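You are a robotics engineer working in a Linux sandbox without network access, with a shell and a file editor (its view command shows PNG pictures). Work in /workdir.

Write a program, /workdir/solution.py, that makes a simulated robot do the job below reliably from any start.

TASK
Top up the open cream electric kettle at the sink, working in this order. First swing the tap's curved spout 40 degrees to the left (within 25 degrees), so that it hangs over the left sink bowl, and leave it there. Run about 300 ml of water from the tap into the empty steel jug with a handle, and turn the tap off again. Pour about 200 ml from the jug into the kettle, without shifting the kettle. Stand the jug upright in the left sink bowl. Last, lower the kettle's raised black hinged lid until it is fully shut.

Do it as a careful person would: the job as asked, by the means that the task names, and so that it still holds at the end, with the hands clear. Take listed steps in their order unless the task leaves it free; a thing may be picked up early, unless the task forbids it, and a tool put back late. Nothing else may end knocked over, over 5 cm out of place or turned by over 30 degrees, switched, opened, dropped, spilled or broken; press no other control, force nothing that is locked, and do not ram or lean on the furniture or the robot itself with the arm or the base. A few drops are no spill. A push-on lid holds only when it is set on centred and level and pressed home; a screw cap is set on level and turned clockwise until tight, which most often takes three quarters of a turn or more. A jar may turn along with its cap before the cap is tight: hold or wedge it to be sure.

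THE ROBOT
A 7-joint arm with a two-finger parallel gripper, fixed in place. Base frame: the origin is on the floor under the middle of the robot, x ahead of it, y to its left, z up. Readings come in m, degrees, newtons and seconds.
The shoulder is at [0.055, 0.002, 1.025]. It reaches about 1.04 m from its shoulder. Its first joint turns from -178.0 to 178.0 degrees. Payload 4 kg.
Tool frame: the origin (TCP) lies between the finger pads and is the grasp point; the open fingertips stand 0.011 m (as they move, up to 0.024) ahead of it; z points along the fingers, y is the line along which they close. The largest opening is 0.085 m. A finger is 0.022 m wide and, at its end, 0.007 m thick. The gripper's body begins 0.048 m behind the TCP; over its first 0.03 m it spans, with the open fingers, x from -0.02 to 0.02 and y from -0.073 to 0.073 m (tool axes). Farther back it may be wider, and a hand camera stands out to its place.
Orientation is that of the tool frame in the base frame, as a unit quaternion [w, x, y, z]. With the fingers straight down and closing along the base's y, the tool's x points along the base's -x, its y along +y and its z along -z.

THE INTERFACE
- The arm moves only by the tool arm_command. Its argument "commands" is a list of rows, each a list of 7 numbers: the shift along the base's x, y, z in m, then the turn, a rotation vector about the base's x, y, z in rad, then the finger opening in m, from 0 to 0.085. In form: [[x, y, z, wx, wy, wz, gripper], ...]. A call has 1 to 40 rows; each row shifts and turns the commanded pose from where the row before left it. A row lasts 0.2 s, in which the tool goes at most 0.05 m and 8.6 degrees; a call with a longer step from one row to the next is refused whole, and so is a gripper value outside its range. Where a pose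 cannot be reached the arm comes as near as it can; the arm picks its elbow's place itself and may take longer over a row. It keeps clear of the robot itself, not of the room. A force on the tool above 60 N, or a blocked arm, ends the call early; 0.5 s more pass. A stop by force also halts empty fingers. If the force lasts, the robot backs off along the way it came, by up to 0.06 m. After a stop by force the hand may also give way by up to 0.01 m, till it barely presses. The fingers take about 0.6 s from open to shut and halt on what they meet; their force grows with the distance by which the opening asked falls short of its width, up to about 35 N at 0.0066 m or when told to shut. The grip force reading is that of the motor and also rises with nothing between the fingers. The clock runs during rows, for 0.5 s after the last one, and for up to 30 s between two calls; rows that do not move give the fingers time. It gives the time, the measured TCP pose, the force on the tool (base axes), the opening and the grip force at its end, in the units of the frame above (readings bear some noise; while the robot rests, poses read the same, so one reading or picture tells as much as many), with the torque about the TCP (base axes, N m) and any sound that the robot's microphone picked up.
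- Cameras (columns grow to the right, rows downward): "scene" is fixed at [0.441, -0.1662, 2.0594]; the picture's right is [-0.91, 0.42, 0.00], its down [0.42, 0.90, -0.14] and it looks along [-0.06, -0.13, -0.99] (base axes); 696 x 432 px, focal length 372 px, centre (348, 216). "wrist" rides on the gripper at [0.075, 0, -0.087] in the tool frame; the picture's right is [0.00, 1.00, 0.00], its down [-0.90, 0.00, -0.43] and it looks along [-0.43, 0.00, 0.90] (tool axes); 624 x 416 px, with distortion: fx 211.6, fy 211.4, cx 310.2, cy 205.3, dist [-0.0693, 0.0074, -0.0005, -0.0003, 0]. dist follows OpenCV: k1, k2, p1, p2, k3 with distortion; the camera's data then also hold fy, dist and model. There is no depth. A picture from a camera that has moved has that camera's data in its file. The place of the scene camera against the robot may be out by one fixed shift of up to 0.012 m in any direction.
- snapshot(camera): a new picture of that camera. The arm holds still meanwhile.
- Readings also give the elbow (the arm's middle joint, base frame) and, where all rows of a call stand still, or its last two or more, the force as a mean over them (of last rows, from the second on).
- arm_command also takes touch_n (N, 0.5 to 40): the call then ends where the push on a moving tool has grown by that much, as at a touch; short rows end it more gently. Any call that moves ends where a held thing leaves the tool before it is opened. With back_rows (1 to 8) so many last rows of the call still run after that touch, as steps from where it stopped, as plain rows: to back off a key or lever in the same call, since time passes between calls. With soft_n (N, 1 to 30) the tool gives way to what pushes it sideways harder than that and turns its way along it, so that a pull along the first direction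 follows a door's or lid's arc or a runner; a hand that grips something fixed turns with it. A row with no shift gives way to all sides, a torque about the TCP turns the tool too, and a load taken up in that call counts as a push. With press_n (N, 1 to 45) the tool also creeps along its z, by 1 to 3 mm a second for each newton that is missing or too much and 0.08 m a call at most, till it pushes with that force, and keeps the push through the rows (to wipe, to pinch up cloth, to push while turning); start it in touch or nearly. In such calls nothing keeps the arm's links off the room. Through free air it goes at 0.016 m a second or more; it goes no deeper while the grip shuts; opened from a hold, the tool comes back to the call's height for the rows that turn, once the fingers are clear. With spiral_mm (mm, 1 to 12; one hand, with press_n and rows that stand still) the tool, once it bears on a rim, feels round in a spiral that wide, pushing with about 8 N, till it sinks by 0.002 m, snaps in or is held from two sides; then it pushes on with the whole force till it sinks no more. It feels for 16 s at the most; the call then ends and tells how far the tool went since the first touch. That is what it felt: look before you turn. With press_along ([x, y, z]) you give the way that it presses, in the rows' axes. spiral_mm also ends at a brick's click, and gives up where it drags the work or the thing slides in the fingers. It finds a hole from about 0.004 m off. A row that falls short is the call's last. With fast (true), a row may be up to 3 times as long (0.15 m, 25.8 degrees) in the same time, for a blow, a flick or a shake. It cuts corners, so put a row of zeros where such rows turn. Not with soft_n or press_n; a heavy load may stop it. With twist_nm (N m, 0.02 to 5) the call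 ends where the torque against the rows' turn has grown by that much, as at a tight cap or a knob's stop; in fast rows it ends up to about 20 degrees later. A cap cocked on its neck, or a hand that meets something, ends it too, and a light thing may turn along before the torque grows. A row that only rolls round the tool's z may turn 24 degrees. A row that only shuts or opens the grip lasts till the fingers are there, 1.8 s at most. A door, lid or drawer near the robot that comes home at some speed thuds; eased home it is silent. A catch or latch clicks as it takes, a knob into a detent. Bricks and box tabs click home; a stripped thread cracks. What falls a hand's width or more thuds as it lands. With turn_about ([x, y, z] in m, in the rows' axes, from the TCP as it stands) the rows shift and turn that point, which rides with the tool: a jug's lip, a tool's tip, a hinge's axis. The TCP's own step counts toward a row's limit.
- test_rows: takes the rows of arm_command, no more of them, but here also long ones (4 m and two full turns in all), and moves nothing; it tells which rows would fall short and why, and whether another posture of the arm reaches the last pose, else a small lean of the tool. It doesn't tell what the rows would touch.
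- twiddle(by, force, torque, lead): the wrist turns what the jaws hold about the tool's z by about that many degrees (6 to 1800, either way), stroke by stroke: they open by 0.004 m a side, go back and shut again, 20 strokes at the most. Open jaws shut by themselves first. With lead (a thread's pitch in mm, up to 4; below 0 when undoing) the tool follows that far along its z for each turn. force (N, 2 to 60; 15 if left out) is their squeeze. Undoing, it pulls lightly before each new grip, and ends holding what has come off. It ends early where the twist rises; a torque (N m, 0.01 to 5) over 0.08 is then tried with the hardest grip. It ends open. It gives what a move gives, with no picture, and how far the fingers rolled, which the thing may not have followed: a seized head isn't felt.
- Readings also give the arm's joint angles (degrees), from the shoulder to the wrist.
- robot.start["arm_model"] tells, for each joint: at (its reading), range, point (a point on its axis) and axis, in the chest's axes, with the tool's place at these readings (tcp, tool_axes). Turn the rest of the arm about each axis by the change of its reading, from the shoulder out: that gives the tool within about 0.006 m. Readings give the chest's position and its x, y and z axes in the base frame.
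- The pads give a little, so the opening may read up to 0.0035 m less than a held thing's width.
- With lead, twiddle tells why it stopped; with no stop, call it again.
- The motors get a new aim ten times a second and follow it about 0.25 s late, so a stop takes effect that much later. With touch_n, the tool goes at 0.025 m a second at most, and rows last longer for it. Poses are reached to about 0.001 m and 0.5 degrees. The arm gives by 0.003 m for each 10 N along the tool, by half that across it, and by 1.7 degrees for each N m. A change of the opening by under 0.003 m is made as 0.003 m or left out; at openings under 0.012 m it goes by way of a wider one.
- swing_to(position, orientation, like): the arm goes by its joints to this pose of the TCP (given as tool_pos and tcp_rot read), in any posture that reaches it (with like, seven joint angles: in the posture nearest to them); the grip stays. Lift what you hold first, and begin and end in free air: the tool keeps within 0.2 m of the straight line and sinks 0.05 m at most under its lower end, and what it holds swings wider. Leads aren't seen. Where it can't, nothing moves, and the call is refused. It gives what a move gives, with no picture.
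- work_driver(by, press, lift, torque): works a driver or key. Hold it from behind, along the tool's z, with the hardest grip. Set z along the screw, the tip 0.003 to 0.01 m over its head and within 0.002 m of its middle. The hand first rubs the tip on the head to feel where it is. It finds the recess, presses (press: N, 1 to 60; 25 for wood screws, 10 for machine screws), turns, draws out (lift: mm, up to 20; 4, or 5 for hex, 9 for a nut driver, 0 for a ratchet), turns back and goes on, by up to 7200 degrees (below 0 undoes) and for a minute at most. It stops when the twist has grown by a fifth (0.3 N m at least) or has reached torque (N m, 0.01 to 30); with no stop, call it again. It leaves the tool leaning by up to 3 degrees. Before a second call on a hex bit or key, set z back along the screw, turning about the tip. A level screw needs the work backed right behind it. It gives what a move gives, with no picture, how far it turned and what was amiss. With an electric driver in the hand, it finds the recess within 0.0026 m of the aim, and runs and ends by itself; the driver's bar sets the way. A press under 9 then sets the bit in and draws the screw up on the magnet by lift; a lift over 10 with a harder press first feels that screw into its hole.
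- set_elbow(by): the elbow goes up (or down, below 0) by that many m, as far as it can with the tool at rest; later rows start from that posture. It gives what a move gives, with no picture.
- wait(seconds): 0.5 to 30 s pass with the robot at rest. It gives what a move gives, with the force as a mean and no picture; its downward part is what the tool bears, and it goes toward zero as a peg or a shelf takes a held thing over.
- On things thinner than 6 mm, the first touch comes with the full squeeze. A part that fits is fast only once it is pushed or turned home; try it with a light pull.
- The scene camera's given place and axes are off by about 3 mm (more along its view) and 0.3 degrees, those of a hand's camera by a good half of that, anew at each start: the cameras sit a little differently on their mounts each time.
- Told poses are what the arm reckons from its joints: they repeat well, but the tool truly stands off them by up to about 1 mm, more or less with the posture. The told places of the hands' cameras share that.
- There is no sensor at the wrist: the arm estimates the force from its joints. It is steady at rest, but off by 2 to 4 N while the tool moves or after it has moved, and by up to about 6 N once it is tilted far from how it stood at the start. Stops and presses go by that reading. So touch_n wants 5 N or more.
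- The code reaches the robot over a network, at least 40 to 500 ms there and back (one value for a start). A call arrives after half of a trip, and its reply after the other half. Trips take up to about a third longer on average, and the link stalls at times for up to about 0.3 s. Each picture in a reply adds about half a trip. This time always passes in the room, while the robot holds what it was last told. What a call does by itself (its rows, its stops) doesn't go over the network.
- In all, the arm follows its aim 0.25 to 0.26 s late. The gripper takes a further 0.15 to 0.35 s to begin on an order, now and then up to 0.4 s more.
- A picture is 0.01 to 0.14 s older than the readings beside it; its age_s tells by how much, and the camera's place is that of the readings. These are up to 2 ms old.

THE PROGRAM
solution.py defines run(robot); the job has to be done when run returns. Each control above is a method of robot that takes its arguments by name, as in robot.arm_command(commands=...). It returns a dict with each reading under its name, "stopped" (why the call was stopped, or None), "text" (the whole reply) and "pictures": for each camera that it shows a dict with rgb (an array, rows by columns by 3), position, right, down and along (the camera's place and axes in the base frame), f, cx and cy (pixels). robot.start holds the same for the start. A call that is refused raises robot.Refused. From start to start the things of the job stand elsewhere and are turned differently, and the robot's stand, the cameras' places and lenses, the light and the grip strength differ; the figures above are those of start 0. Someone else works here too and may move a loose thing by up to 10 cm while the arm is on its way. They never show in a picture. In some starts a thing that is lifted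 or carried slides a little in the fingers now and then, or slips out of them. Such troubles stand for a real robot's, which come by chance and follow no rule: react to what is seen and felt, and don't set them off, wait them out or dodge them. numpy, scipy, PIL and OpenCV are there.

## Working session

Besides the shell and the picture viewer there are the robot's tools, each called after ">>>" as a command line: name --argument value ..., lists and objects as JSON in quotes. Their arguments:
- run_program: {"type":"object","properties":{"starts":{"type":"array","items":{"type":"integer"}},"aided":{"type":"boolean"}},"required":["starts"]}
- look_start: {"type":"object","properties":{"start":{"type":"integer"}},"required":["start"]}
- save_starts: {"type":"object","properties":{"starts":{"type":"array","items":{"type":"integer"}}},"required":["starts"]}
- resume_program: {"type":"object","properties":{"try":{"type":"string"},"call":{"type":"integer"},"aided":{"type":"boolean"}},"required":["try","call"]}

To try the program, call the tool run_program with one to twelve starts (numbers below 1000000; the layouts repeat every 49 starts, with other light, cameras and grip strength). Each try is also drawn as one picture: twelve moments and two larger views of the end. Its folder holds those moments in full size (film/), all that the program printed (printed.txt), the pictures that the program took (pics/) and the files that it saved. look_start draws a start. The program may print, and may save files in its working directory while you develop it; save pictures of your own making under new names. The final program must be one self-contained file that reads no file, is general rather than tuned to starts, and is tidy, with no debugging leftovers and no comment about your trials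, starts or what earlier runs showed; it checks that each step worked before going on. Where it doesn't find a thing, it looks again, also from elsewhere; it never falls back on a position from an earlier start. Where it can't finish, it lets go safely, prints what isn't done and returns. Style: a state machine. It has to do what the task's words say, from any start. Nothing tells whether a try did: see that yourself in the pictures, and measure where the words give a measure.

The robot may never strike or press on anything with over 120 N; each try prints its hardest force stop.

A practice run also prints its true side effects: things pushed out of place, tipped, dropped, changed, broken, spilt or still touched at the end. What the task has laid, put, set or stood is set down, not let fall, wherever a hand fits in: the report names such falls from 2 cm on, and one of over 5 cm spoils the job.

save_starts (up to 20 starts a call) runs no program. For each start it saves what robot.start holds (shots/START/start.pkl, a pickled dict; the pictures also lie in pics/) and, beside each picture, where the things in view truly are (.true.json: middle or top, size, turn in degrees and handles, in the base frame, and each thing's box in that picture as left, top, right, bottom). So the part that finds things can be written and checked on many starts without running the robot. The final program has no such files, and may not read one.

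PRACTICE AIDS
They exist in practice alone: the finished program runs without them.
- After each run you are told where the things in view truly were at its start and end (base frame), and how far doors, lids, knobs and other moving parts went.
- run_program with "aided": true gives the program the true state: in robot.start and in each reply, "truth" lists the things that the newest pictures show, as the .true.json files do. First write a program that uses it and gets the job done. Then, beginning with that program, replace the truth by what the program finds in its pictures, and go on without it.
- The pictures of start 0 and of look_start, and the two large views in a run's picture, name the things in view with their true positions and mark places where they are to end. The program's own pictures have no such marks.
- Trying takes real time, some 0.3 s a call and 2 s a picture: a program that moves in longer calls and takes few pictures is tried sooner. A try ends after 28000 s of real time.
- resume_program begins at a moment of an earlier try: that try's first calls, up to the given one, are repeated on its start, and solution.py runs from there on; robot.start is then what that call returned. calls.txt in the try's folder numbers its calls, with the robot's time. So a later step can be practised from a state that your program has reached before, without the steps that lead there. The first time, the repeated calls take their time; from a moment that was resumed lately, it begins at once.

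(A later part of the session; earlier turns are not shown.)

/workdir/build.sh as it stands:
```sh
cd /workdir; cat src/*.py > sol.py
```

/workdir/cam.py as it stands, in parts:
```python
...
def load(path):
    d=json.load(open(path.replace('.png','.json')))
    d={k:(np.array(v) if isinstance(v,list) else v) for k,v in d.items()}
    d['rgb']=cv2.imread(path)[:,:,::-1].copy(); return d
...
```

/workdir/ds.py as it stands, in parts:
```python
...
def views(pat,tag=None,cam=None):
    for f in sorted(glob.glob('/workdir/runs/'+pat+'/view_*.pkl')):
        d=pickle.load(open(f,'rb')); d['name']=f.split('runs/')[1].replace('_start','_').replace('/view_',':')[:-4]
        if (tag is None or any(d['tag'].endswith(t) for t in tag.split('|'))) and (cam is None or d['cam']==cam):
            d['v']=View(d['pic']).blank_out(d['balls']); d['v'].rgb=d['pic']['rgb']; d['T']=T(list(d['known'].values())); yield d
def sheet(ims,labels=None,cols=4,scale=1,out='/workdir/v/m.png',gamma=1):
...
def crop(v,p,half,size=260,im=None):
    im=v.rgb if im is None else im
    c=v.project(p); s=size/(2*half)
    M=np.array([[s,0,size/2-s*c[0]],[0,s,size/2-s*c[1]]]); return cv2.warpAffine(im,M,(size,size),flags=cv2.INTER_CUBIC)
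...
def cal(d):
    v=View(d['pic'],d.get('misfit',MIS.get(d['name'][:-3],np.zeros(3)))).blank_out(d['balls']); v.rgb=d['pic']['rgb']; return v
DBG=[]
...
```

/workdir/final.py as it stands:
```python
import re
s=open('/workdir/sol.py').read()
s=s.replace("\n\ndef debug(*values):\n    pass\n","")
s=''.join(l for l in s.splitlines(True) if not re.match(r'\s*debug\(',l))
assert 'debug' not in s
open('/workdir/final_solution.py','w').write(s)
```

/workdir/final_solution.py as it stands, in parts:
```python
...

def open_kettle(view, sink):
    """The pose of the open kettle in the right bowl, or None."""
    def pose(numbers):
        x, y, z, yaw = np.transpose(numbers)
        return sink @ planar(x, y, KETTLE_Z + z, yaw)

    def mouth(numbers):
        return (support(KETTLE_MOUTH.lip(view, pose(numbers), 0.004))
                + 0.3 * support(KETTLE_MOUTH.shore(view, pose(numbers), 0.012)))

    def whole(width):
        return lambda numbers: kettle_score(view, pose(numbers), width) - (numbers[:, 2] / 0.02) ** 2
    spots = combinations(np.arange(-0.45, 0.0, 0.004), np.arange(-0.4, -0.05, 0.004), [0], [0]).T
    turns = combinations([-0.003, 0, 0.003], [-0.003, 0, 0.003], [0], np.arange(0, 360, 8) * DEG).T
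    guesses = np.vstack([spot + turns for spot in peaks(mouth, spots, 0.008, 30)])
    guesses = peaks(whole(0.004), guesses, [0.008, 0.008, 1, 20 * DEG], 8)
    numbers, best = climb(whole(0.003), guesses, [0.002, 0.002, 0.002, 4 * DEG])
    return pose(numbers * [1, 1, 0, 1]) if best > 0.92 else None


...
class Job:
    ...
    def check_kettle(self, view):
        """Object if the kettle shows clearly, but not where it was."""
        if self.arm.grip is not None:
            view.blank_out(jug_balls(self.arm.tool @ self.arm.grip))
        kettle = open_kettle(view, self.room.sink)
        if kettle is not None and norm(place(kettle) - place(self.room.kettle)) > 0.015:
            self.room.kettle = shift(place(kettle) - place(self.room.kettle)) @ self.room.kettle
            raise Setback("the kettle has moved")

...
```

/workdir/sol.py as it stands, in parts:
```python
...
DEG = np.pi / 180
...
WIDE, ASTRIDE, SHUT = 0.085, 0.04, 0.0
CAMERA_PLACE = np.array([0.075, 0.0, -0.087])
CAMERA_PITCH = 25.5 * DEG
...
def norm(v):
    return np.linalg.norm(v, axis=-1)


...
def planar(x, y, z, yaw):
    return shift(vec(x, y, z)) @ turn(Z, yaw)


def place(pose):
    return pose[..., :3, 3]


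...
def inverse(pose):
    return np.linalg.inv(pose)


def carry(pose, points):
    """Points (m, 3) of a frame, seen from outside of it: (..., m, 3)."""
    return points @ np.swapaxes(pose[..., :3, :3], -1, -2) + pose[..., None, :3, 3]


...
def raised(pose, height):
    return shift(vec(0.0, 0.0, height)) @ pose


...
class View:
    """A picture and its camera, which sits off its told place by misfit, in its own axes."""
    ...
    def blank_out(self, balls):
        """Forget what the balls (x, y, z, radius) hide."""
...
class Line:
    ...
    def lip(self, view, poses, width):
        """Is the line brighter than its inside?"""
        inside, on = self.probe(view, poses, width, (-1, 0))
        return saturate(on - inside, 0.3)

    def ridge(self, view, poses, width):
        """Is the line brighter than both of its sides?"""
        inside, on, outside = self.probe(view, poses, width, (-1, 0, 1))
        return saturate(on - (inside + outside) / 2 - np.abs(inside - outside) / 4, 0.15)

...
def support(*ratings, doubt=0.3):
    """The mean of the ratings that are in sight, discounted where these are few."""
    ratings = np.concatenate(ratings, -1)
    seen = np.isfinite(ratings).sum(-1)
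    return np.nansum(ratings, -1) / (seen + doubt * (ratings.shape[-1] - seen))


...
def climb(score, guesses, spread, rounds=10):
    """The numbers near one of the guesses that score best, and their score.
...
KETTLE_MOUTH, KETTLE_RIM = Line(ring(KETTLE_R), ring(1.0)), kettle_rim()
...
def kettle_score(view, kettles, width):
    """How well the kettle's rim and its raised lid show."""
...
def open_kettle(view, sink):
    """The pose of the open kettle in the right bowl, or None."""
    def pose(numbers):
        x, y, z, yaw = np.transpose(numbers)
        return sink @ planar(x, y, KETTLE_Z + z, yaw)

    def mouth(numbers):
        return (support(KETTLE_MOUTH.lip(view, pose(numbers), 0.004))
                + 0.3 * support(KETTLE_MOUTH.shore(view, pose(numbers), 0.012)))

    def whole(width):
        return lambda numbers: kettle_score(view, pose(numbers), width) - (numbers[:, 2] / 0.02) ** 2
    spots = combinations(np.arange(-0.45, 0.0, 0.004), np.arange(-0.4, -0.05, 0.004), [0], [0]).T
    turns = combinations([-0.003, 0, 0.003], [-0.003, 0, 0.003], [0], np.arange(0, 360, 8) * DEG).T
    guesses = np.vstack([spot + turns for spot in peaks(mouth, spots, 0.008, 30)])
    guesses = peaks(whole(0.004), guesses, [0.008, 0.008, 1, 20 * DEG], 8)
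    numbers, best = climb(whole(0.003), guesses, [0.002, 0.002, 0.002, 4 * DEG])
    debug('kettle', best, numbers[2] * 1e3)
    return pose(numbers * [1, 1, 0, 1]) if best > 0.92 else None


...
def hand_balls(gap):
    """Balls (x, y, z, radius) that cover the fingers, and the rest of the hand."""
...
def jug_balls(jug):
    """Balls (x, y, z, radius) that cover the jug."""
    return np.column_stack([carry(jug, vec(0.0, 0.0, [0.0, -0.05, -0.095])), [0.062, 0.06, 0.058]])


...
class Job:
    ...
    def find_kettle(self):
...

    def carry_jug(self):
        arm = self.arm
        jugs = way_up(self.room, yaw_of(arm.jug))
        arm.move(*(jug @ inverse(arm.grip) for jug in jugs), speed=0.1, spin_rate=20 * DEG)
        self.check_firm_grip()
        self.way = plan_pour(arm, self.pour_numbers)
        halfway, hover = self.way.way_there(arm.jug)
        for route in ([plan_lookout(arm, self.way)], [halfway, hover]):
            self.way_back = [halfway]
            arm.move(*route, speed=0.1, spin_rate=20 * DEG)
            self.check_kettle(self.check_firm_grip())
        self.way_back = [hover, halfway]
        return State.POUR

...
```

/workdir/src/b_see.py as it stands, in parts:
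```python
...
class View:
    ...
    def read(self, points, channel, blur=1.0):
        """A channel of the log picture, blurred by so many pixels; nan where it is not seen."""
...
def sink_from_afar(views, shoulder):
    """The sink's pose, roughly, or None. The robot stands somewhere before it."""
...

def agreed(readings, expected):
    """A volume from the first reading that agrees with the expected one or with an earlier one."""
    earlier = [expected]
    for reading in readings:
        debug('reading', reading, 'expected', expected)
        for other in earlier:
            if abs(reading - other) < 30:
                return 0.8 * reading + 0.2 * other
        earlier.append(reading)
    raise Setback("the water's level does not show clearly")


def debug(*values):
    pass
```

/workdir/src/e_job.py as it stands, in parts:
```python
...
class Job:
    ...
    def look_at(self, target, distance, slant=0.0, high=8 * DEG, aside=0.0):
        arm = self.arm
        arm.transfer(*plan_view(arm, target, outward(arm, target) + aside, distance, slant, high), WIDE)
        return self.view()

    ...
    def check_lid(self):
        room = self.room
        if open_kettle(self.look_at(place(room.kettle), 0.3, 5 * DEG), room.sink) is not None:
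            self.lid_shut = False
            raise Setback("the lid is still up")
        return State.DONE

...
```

View /workdir/v/a.png

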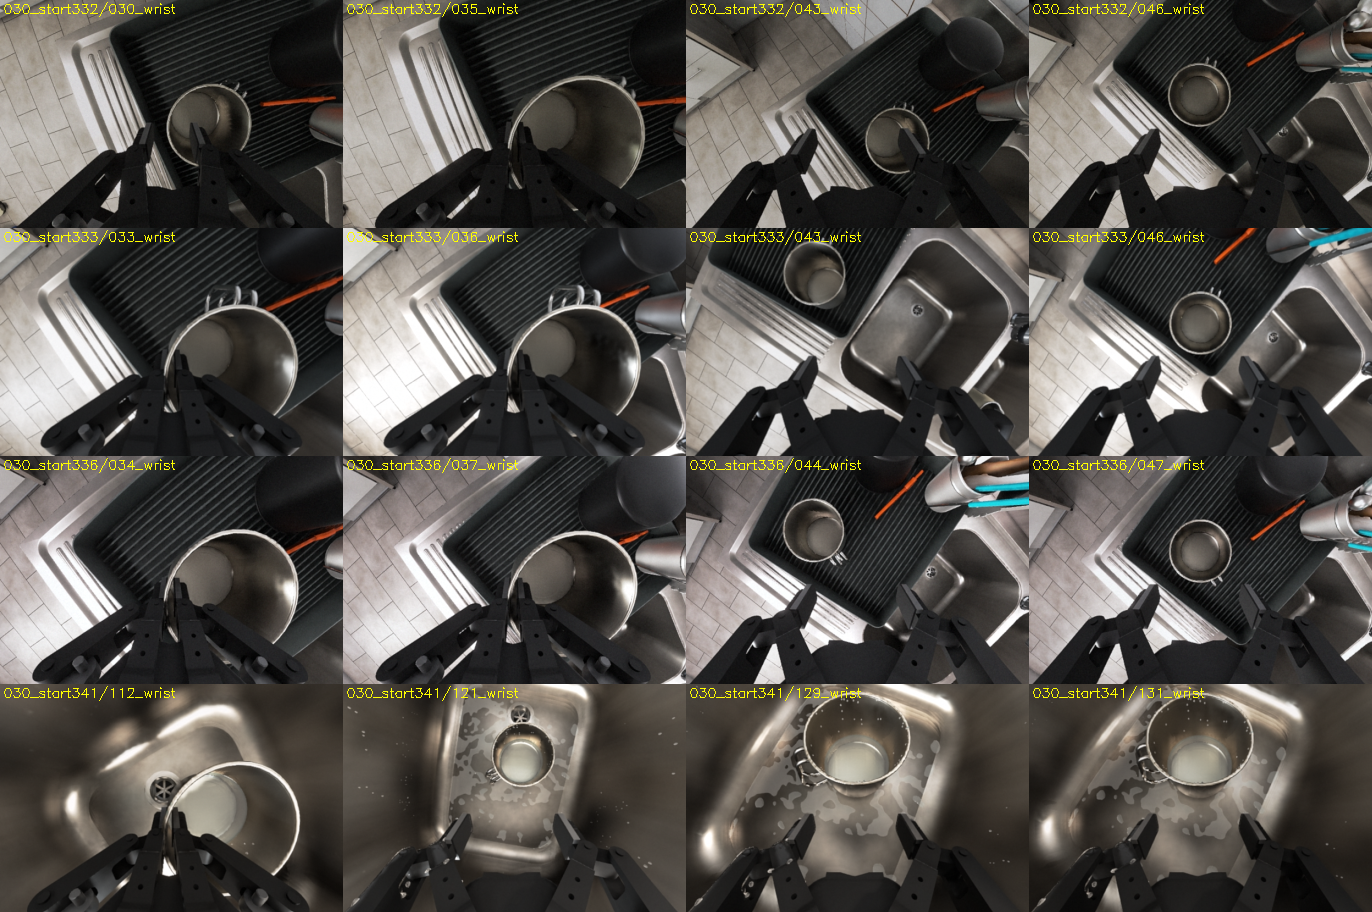

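```bash
cd /workdir && cat ds.py; cat t24.py; ls runs | sed 's/_start.*//' | uniq -c | tail -15
```

```text
import glob,pickle,sys,numpy as np,cv2
sys.path.insert(0,'/workdir')
import sol
from sol import *
from mock import T
np.set_printoptions(precision=4,suppress=True,linewidth=200)
def views(pat,tag=None,cam=None):
    for f in sorted(glob.glob('/workdir/runs/'+pat+'/view_*.pkl')):
        d=pickle.load(open(f,'rb')); d['name']=f.split('runs/')[1].replace('_start','_').replace('/view_',':')[:-4]
        if (tag is None or any(d['tag'].endswith(t) for t in tag.split('|'))) and (cam is None or d['cam']==cam):
            d['v']=View(d['pic']).blank_out(d['balls']); d['v'].rgb=d['pic']['rgb']; d['T']=T(list(d['known'].values())); yield d
def sheet(ims,labels=None,cols=4,scale=1,out='/workdir/v/m.png',gamma=1):
    o=[]
    for k,im in enumerate(ims):
        if im.ndim==2: im=np.dstack([im]*3)
        im=np.ascontiguousarray((255*(np.clip(im,0,255)/255.)**gamma).astype(np.uint8)[:,:,::-1])
        if scale!=1: im=cv2.resize(im,None,fx=scale,fy=scale,interpolation=cv2.INTER_AREA if scale<1 else cv2.INTER_CUBIC)
        if labels: cv2.putText(im,labels[k],(3,13),0,0.45,(0,255,255),1)
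        o.append(im)
    h=max(i.shape[0] for i in o); w=max(i.shape[1] for i in o); M=np.zeros((h*((len(o)+cols-1)//cols),w*cols,3),np.uint8)
    for k,i in enumerate(o): M[k//cols*h:k//cols*h+i.shape[0],k%cols*w:k%cols*w+i.shape[1]]=i
    cv2.imwrite(out,M)
def draw(v,pts,im=None,col=(0,255,0),s=1):
    im=np.ascontiguousarray(v.rgb.copy()) if im is None else im
    for p in v.project(pts.reshape(-1,3)): cv2.circle(im,(int(round(((p[0]+.5)*s-.5)*16)),int(round(((p[1]+.5)*s-.5)*16))),6,col,-1,cv2.LINE_AA,4)
    return im
def crop(v,p,half,size=260,im=None):
    im=v.rgb if im is None else im
    c=v.project(p); s=size/(2*half)
    M=np.array([[s,0,size/2-s*c[0]],[0,s,size/2-s*c[1]]]); return cv2.warpAffine(im,M,(size,size),flags=cv2.INTER_CUBIC)
def scene(k):
    st=pickle.load(open(f'/workdir/shots/{k}/start.pkl','rb'))
    class R: start=st
    arm=sol.Arm(R,sol.Room()); import mock,json
    v=View(st['pictures']['scene']).blank_out(arm.balls()); v.rgb=st['pictures']['scene']['rgb']; return v,arm,T(json.load(open(f'/workdir/shots/{k}/pics/000_scene.true.json'))['things'])
def err(a,b):
    e=inverse(b)@a; return np.append(place(e)*1e3,yaw_of(e)/DEG)
MIS=pickle.load(open('/workdir/v/misfit.pkl','rb'))
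def cal(d):
    v=View(d['pic'],d.get('misfit',MIS.get(d['name'][:-3],np.zeros(3)))).blank_out(d['balls']); v.rgb=d['pic']['rgb']; return v
DBG=[]
sol.debug=lambda *a: DBG.append(a)
def dbg():
    s=' '.join(str(np.round(x,2)) if not isinstance(x,str) else x for a in DBG for x in a); DBG.clear(); return s
from ds import *
import sol_old,time
O=[]; sol_old.debug=lambda *a:O.append(a[1])
n=0;T0=T1=0
for d in views(sys.argv[1]):
    tag=d['tag']
    near=tag.endswith(('pick_up','place_jug','standing_readings.look_at','run_water'))
    if not(near or tag.endswith('find_jug.look_at')) or 'jug' not in d['T']: continue
    v=cal(d); t=place(d['T']['jug']); nr=place(d['jug']) if near else None
    t0=time.time(); a=sol_old.jug_rim(v,d['sink'],nr); t1=time.time(); b=jug_rim(v,d['sink'],nr); T0+=t1-t0; T1+=time.time()-t1; sb=DBG[-1][1]; sa=O[-1]; n+=1
    ea,eb=[np.inf if x is None else norm(x-t)*1e3 for x in (a,b)]
    if abs(sa-sb)>0.04 or (eb>8 and np.isfinite(eb)) or (b is None and d['cam']=='wrist'): print(d['name'],tag[-28:],d['cam'],'old %.2f %.0f new %.2f %.0f'%(sa,ea,sb,eb))
print(n,T0/n,T1/n)
      1 016
      1 017
      1 018
      3 019
      1 020
      1 021
      1 022
      3 023
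      6 024
      5 025
      4 026
      6 027
     12 028
     12 029
     12 030
```

```bash
cd /workdir && export OMP_NUM_THREADS=1 OPENBLAS_NUM_THREADS=1 && cat > raw.py <<'E'
from ds import *
import json,re
def raw(f):
    d=json.load(open(f[:-3]+'json')); d={k:(np.array(v) if isinstance(v,list) else v) for k,v in d.items()}
    d['rgb']=cv2.imread(f)[:,:,::-1].copy(); v=View(d); v.rgb=d['rgb']
    if 'wrist' in f:
        cam=np.eye(4); cam[:3,:3]=v.axes.T; cam[:3,3]=v.position
        c,s=np.cos(CAMERA_PITCH),np.sin(CAMERA_PITCH)
        ct=np.eye(4); ct[:3,:3]=np.array([[0,1,0],[-c,0,-s],[-s,0,c]]).T; ct[:3,3]=CAMERA_PLACE
        v.tool=cam@inverse(ct); h=np.vstack(hand_balls(WIDE)); v.blank_out(np.column_stack([carry(v.tool,h[:,:3]),h[:,3]]))
    return v
E
cat > t26.py <<'E'
from raw import *
def feats(v,k):
    def pose(n):
        x,y,z,a=np.transpose(n); return k@planar(x,y,z,a)
    n,b=climb(lambda n:kettle_score(v,pose(n),0.003)-(n[:,2]/0.02)**2,[np.zeros(4)],[0.002,0.002,0.002,4*DEG])
    P=pose(n)[None]
    return np.round([b,kettle_score(v,k[None],0.003)[0],support(KETTLE_RIM.ridge(v,P,0.003))[0],support(KETTLE_RIM.lip(v,P,0.003))[0]],2),np.round(n*[1e3,1e3,1e3,1/DEG])
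for d in views('02[789]*'):
    t=d['tag']
    if t in('shut_lid.find_kettle.find_kettle.look_at','check_lid.look_at','shut_lid.look_at'):
        v=cal(d); k=open_kettle(v,d['sink']); print(d['name'],t[:9],'free %.2f'%DBG[-1][1],*feats(v,d['kettle']))
E
python3 t26.py
```

```text
027_212:25 shut_lid. free 1.25 [1.25 1.21 0.28 0.61] [-0. -0.  3.  0.]
027_212:27 shut_lid. free 0.60 [ 0.6  -0.1   0.23  0.4 ] [-3. -4. -2. -6.]
027_303:26 shut_lid. free 1.52 [1.52 1.51 0.49 0.66] [-0.  0.  0.  0.]
027_303:28 shut_lid. free 0.86 [0.86 0.14 0.3  0.44] [-1. -5. -0. -5.]
027_304:27 shut_lid. free 1.35 [1.35 1.19 0.48 0.54] [ 0.  0.  2. -0.]
027_304:29 shut_lid. free 0.51 [ 0.34 -0.09  0.06  0.25] [ 2. -4.  0. -2.]
027_305:35 shut_lid. free 1.51 [1.51 1.04 0.62 0.6 ] [-0.  1.  5. -0.]
027_305:37 shut_lid. free 0.54 [0.41 0.14 0.21 0.25] [-2.  2. -1.  4.]
027_306:30 shut_lid. free 1.18 [1.18 0.96 0.33 0.5 ] [ 0. -2.  2. -1.]
027_306:32 shut_lid. free 0.65 [ 0.59 -0.15  0.3   0.5 ] [-1.  6. -1.  6.]
027_307:24 shut_lid. free 1.72 [1.72 1.68 0.64 0.7 ] [0. 0. 2. 0.]
027_307:26 shut_lid. free 0.88 [ 0.87 -0.01  0.35  0.48] [-1. -5.  1. -5.]
028_308:30 shut_lid. free 1.75 [1.75 1.74 0.64 0.75] [ 0. -0.  0. -0.]
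028_309:24 shut_lid. free 1.13 [1.13 1.06 0.28 0.51] [-1. -0.  1. -2.]
028_309:26 shut_lid. free 0.53 [ 0.38 -0.05  0.1   0.32] [-1.  5.  0.  6.]
028_310:25 shut_lid. free 1.41 [1.41 1.35 0.34 0.7 ] [ 0. -0.  2. -2.]
028_310:27 shut_lid. free 0.77 [ 0.77 -0.15  0.32  0.46] [-2. -5.  0. -4.]
028_311:26 shut_lid. free 1.39 [1.39 1.33 0.47 0.64] [-1.  0.  0. -0.]
028_311:28 shut_lid. free 0.61 [0.61 0.2  0.23 0.4 ] [-1. -4. -0. -4.]
028_312:26 shut_lid. free 1.58 [1.58 1.53 0.56 0.67] [-0.  0.  1.  0.]
028_312:28 shut_lid. free 0.70 [ 0.65 -0.    0.31  0.44] [-0.  4.  2.  4.]
028_313:27 shut_lid. free 1.24 [1.24 1.22 0.45 0.46] [-0.  1.  0.  0.]
028_313:29 shut_lid. free 0.66 [0.36 0.   0.19 0.33] [1. 3. 1. 4.]
028_314:24 shut_lid. free 1.65 [1.65 1.64 0.62 0.68] [ 0. -0.  1.  0.]
028_315:24 shut_lid. free 1.14 [1.14 1.08 0.26 0.56] [-0.  0.  2.  1.]
028_315:26 shut_lid. free 0.55 [ 0.49 -0.    0.14  0.45] [-0.  5.  2.  4.]
028_316:25 shut_lid. free 1.67 [1.67 1.59 0.64 0.69] [-0.  0.  2.  0.]
028_317:26 shut_lid. free 1.40 [1.4  1.25 0.47 0.58] [ 0. -0.  3. -0.]
028_317:28 shut_lid. free 0.68 [0.46 0.18 0.18 0.28] [-2.  3. -1.  4.]
028_318:24 shut_lid. free 1.67 [1.67 1.65 0.61 0.7 ] [-0.  1.  0.  0.]
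028_318:26 shut_lid. free 0.42 [0.77 0.11 0.28 0.42] [-2. -4. -0. -5.]
028_319:24 shut_lid. free 1.01 [1.01 0.97 0.26 0.49] [-0. -0.  2. -0.]
028_319:26 shut_lid. free 0.79 [ 0.79 -0.2   0.3   0.45] [-0.  6.  0.  6.]
029_316:31 shut_lid. free 1.64 [1.64 1.6  0.62 0.67] [0. 0. 2. 1.]
029_316:33 check_lid free 0.53 [0.74 0.12 0.28 0.43] [-1. -6.  1. -6.]
029_320:24 shut_lid. free 1.11 [1.11 1.01 0.33 0.44] [-0. -0.  2.  1.]
029_320:26 check_lid free 0.53 [ 0.11 -0.19 -0.05  0.31] [ -5.   3.   2. -10.]
029_321:24 shut_lid. free 1.29 [1.29 1.04 0.49 0.54] [-0.  0.  4.  0.]
029_321:26 check_lid free 0.67 [0.67 0.58 0.27 0.33] [-1.  1.  1.  0.]
029_322:25 shut_lid. free 1.23 [1.23 1.11 0.46 0.48] [-0. -0.  2.  0.]
029_322:27 check_lid free 0.62 [0.4  0.11 0.22 0.32] [1. 3. 0. 3.]
029_323:25 shut_lid. free 1.39 [1.39 1.36 0.49 0.56] [-0.  0.  1. -0.]
029_323:27 check_lid free 0.52 [ 0.56 -0.06  0.21  0.45] [1. 5. 1. 6.]
029_324:24 shut_lid. free 1.21 [1.21 1.08 0.43 0.45] [ 0. -0.  3. -1.]
029_324:26 check_lid free 0.57 [0.2  0.09 0.03 0.11] [-4. -0. -3.  2.]
029_325:27 shut_lid. free 1.43 [1.43 1.41 0.51 0.62] [-0. -0.  1. -0.]
029_325:29 check_lid free 0.54 [ 0.51 -0.26  0.3   0.4 ] [-0.  5.  0.  5.]
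029_326:24 shut_lid. free 1.67 [1.67 1.64 0.59 0.7 ] [ 0. -0.  1.  0.]
029_326:26 check_lid free 0.57 [0.8  0.04 0.38 0.43] [-1. -4.  1. -5.]
029_327:36 shut_lid. free 0.89 [0.89 0.83 0.15 0.45] [ 1. -0.  3.  2.]
029_327:37 shut_lid. free 1.03 [1.02 0.68 0.26 0.48] [3. 4. 4. 4.]
029_327:38 shut_lid. free 0.98 [0.98 0.4  0.17 0.49] [-3. -4.  1. -2.]
029_327:40 check_lid free 0.49 [ 0.38 -0.17  0.12  0.4 ] [-2.  5.  1.  3.]
029_328:24 shut_lid. free 1.44 [1.44 0.97 0.57 0.55] [ 0.  0.  6. -1.]
029_328:26 check_lid free 0.62 [0.73 0.12 0.29 0.39] [-2. -6.  1. -6.]
029_329:25 shut_lid. free 1.58 [1.58 1.55 0.57 0.65] [-0.  0.  1.  0.]
029_329:27 check_lid free 0.74 [0.74 0.03 0.32 0.42] [-1. -5. -0. -6.]
029_330:24 shut_lid. free 1.78 [1.78 1.76 0.67 0.69] [ 0. -0.  1. -0.]
029_330:26 check_lid free 0.54 [0.74 0.08 0.26 0.38] [-1. -4.  1. -5.]
```

```bash
cd /workdir && export OMP_NUM_THREADS=1 OPENBLAS_NUM_THREADS=1 && python3 - <<'E'
import re
p='src/b_see.py'; s=open(p).read()
s=s.replace('''def agreed(readings''','''def lid_is_up(view, kettle):
    """Does the kettle's whole rim show where it did, as it does only with the lid raised?"""
    best = kettle_score(view, raised(kettle, np.linspace(-0.002, 0.006, 9)), 0.003).max()
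    debug('lid', best)
    return best > 0.75


def agreed(readings''')
open(p,'w').write(s)
p='src/e_job.py'; s=open(p).read()
old='''        if open_kettle(self.look_at(place(room.kettle), 0.3, 5 * DEG), room.sink) is not None:
'''
assert old in s
s=s.replace(old,'''        if lid_is_up(self.look_at(place(room.kettle), 0.3, 5 * DEG), room.kettle):
''')
open(p,'w').write(s)
E
sh build.sh; cat > t27.py <<'E'
from raw import *
up=[];dn=[]
for d in views('02[789]*'):
    t=d['tag']
    if t in('shut_lid.find_kettle.find_kettle.look_at','check_lid.look_at','shut_lid.look_at'):
        lid_is_up(cal(d),d['kettle']); (up if 'find' in t else dn).append(DBG[-1][1])
print(np.sort(up).round(2)); print(np.sort(dn).round(2))
for s in range(331,343):
    fs=sorted(glob.glob(f'runs/030_start{s}/pics/*wrist.png'))
    sc=raw(f'runs/030_start{s}/pics/001_scene.png'); sink=sink_from_afar([sc],np.array([0.055,0.002,1.025]))
    o,l=(fs[-3],fs[-1]) if s!=332 else ('runs/030_start332/pics/157_wrist.png','runs/030_start332/pics/168_wrist.png')
    v=raw(o); k=open_kettle(v,sink); a=DBG[-1][1]
    if k is None: print(s,'none',a); continue
    lid_is_up(v,k); b=DBG[-1][1]; lid_is_up(raw(l),k); c=DBG[-1][1]; open_kettle(raw(l),sink); print(s,np.round([a,b,c,DBG[-1][1]],2))
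E
python3 t27.py
```

```text
[0.4  0.69 0.85 0.96 1.01 1.09 1.1  1.15 1.22 1.23 1.24 1.27 1.32 1.34 1.39 1.39 1.41 1.43 1.43 1.48 1.5  1.51 1.58 1.58 1.64 1.64 1.65 1.67 1.68 1.71 1.74 1.78]
[-0.17 -0.14 -0.13 -0.12 -0.06 -0.03  0.    0.01  0.03  0.05  0.08  0.09  0.1   0.1   0.1   0.12  0.13  0.13  0.15  0.15  0.18  0.2   0.25  0.27  0.31  0.4   0.63]
331 [1.09 1.13 0.1  0.92]
332 [1.65 1.67 0.32 0.96]
333 [1.55 1.55 0.13 0.78]
334 [1.11 1.15 0.01 0.58]
335 [1.33 1.34 0.08 0.61]
336 [1.39 1.43 0.55 0.62]
337 [1.12 1.11 0.08 0.53]
338 [1.4  1.47 0.31 0.73]
339 [1.29 1.29 0.   0.46]
340 [ 1.27  1.27 -0.25  0.49]
341 [1.6  1.6  0.21 0.62]
342 [1.29 1.35 0.19 0.56]
```

```bash
cd /workdir && export OMP_NUM_THREADS=1 OPENBLAS_NUM_THREADS=1 && cat > t28.py <<'E'
from raw import *
ims=[];L=[]
for d in views('029*327'):
    if 'find_kettle' in d['tag'] or d['tag']=='check_lid.look_at':
        v=cal(d); k=open_kettle(v,d['sink']); b=DBG[-1][1]
        print(d['name'],d['tag'],b,None if k is None else err(k,d['T']['kettle']).round(0))
        ims.append(crop(v,place(d['T']['kettle']),75,400)); L.append(d['name'])
sheet(ims,L,cols=3)
E
python3 t28.py
```

```text
029_327:14 take_jug.find_kettle.find_kettle.look_at 0.9022372684540617 None
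029_327:15 take_jug.find_kettle.find_kettle.look_at 1.0418953772042916 [ 3.  5. -0.  1.]
029_327:16 take_jug.find_kettle.find_kettle.look_at 0.9218453526560507 [-1.  1. -0. -2.]
029_327:21 take_jug.find_kettle.find_kettle.look_at 0.8440137639844383 None
029_327:22 take_jug.find_kettle.find_kettle.look_at 1.0145532032634093 [ 3.  5. -0.  1.]
029_327:23 take_jug.find_kettle.find_kettle.look_at 0.9523419895092078 [-1.  1. -0. -3.]
029_327:36 shut_lid.find_kettle.find_kettle.look_at 0.8919545931163414 None
029_327:37 shut_lid.find_kettle.find_kettle.look_at 1.025430996309466 [ 3.  5. -0.  2.]
029_327:38 shut_lid.find_kettle.find_kettle.look_at 0.9770447464507966 [ 0.  1. -0. -1.]
029_327:40 check_lid.look_at 0.4902797944802532 None
```

View /workdir/v/m.png

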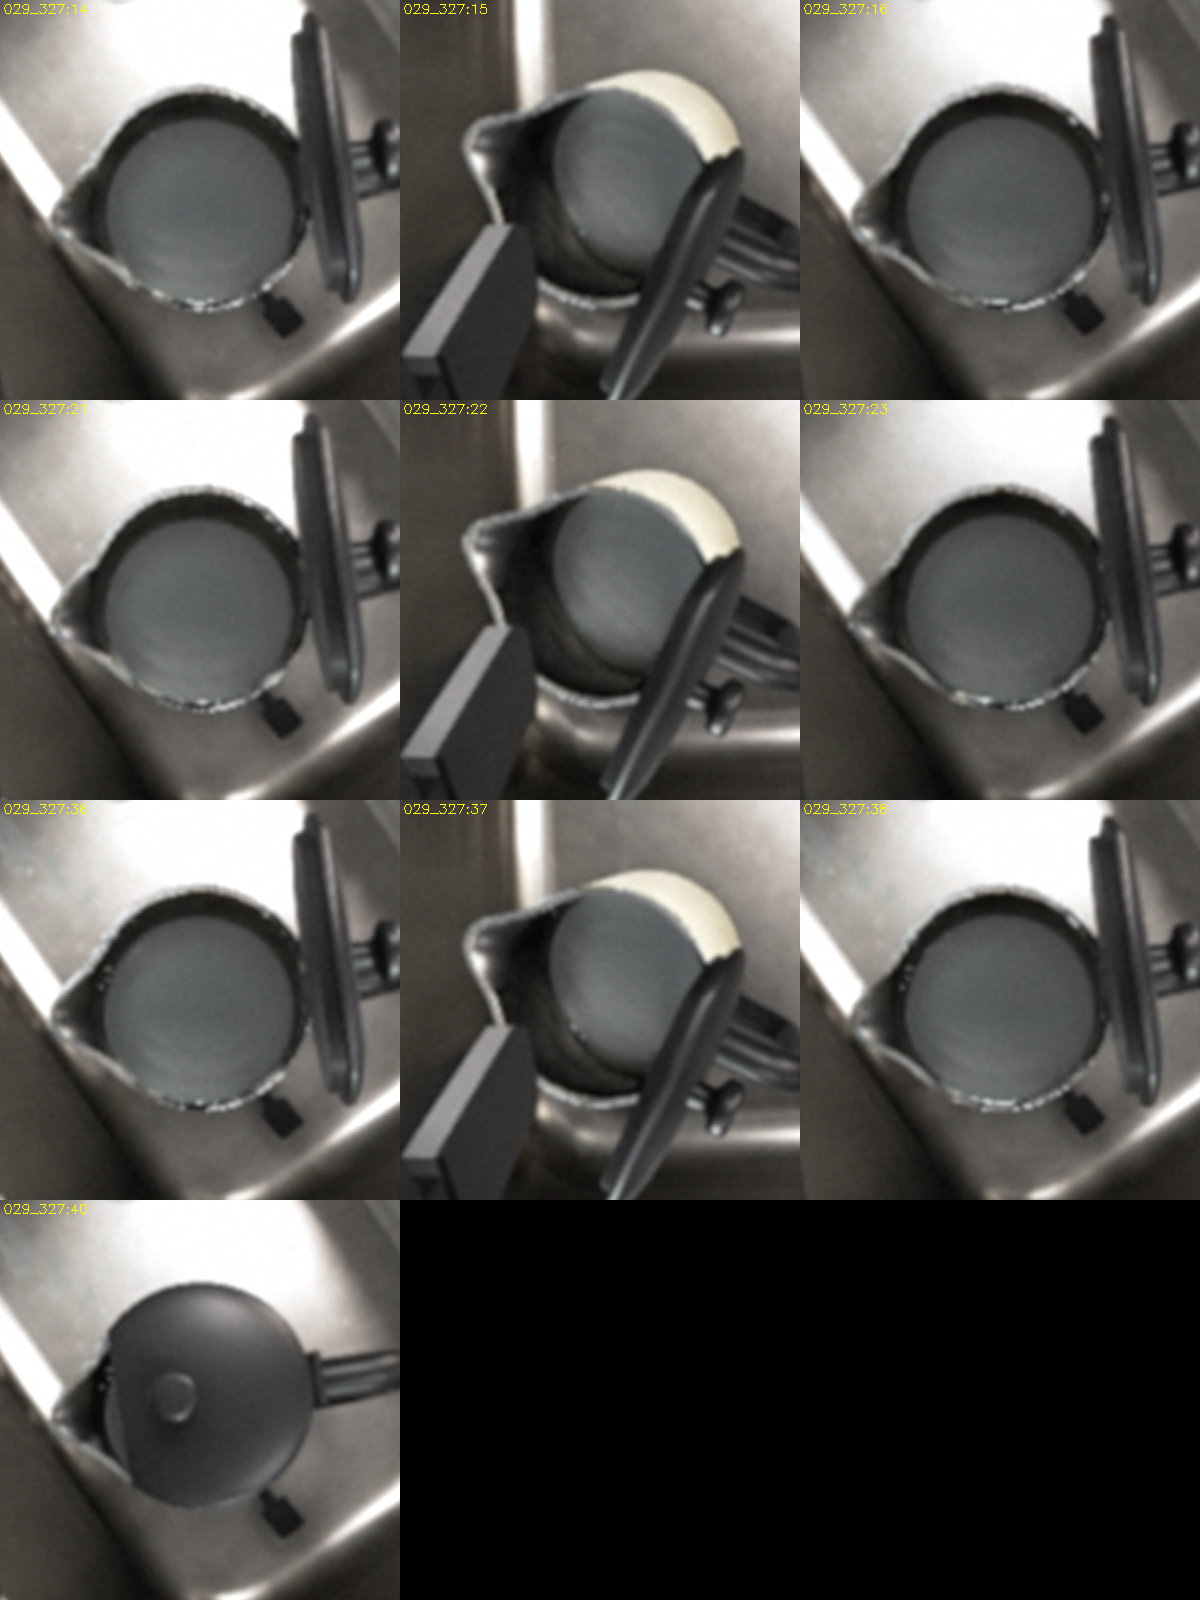

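```bash
cd /workdir && export OMP_NUM_THREADS=1 OPENBLAS_NUM_THREADS=1 && cat > t29.py <<'E'
from raw import *
import inspect
src=inspect.getsource(sol.open_kettle).replace('best > 0.92','best > -9'); exec(src,sol.__dict__)
for d in views(sys.argv[1],cam='wrist'):
    t=d['tag']
    if not('find_kettle' in t or t.startswith(('carry_jug','survey')) or t=='shut_lid') or 'kettle' not in d['T'] or d['sink'] is None: continue
    if t.startswith('survey') and d['name'].endswith(':02'): continue
    v=cal(d)
    if d['grip'] is not None: v.blank_out(jug_balls(d['tool']@d['grip']))
    k=sol.open_kettle(v,d['sink']); b=DBG[-1][1]; e=err(k,d['T']['kettle'])
    print(d['name'],t.split('.')[0]+('F' if 'find_kettle' in t else ''),'%.2f %.0f %.0f'%(b,norm(e[:2]),abs(e[3])),flush=True)
E
(python3 t29.py '02[3-7]*' > v/k1.txt &  python3 t29.py '02[89]*' > v/k2.txt; wait); cat v/k1.txt v/k2.txt | python3 -c "
import sys,collections
G=collections.defaultdict(lambda:([],[]))
for l in sys.stdin:
    n,t,b,e,a=l.split(); G[t][float(e)>10 or float(a)>10].append((float(b),n,e,a))
for t,(g,b) in G.items(): print(t,len(g),len(b),'good lowest',[x[0] for x in sorted(g)[:8]],'\n   bad highest',sorted(b)[::-1][:5])
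"
```

```text
survey 42 2 good lowest [1.08, 1.11, 1.12, 1.13, 1.15, 1.17, 1.19, 1.19] 
   bad highest [(0.59, '029_320:03', '266', '134'), (0.49, '025_207:03', '319', '163')]
take_jugF 65 0 good lowest [0.84, 0.9, 0.92, 0.95, 0.99, 0.99, 1.01, 1.04] 
   bad highest []
carry_jug 72 55 good lowest [0.85, 1.05, 1.05, 1.06, 1.09, 1.09, 1.14, 1.14] 
   bad highest [(1.55, '028_314:17', '1', '26'), (1.3, '024_209:16', '2', '30'), (1.27, '029_324:17', '5', '133'), (1.26, '028_309:17', '4', '149'), (1.24, '024_208:16', '3', '119')]
shut_lidF 56 0 good lowest [0.89, 0.98, 1.01, 1.03, 1.05, 1.11, 1.13, 1.14] 
   bad highest []
shut_lid 33 9 good lowest [1.13, 1.14, 1.39, 1.4, 1.4, 1.45, 1.52, 1.52] 
   bad highest [(1.02, '029_323:26', '4', '17'), (0.86, '028_309:25', '11', '17'), (0.76, '024_211:24', '11', '30'), (0.7, '029_325:28', '11', '59'), (0.69, '029_327:39', '6', '155')]
```

```bash
cd /workdir && python3 - <<'E'
p='src/b_see.py'; s=open(p).read()
s=s.replace('''def open_kettle(view, sink):
    """The pose of the open kettle in the right bowl, or None."""''','''def open_kettle(view, sink, clear=0.78):
    """The pose of the open kettle in the right bowl, or None if it does not show that clearly."""''')
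s=s.replace("if best > 0.92 else None","if best > clear else None")
open(p,'w').write(s)
p='src/e_job.py'; s=open(p).read()
old="        kettle = open_kettle(view, self.room.sink)\n"
assert s.count(old)==1
s=s.replace(old,"        kettle = open_kettle(view, self.room.sink, clear=0.92)\n")
open(p,'w').write(s)
E
cp solution.py fallback_030.py; sh build.sh; python3 final.py; cp final_solution.py solution.py; python3 -c "import ast;ast.parse(open('/workdir/solution.py').read())"; diff fallback_030.py solution.py
```

```text
512,513c512,513
< def open_kettle(view, sink):
<     """The pose of the open kettle in the right bowl, or None."""
---
> def open_kettle(view, sink, clear=0.78):
>     """The pose of the open kettle in the right bowl, or None if it does not show that clearly."""
529c529,535
<     return pose(numbers * [1, 1, 0, 1]) if best > 0.92 else None
---
>     return pose(numbers * [1, 1, 0, 1]) if best > clear else None
> 
> 
> def lid_is_up(view, kettle):
>     """Does the kettle's whole rim show where it did, as it does only with the lid raised?"""
>     best = kettle_score(view, raised(kettle, np.linspace(-0.002, 0.006, 9)), 0.003).max()
>     return best > 0.75
1481c1487
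<         kettle = open_kettle(view, self.room.sink)
---
>         kettle = open_kettle(view, self.room.sink, clear=0.92)
1812c1818
<         if open_kettle(self.look_at(place(room.kettle), 0.3, 5 * DEG), room.sink) is not None:
---
>         if lid_is_up(self.look_at(place(room.kettle), 0.3, 5 * DEG), room.kettle):
```

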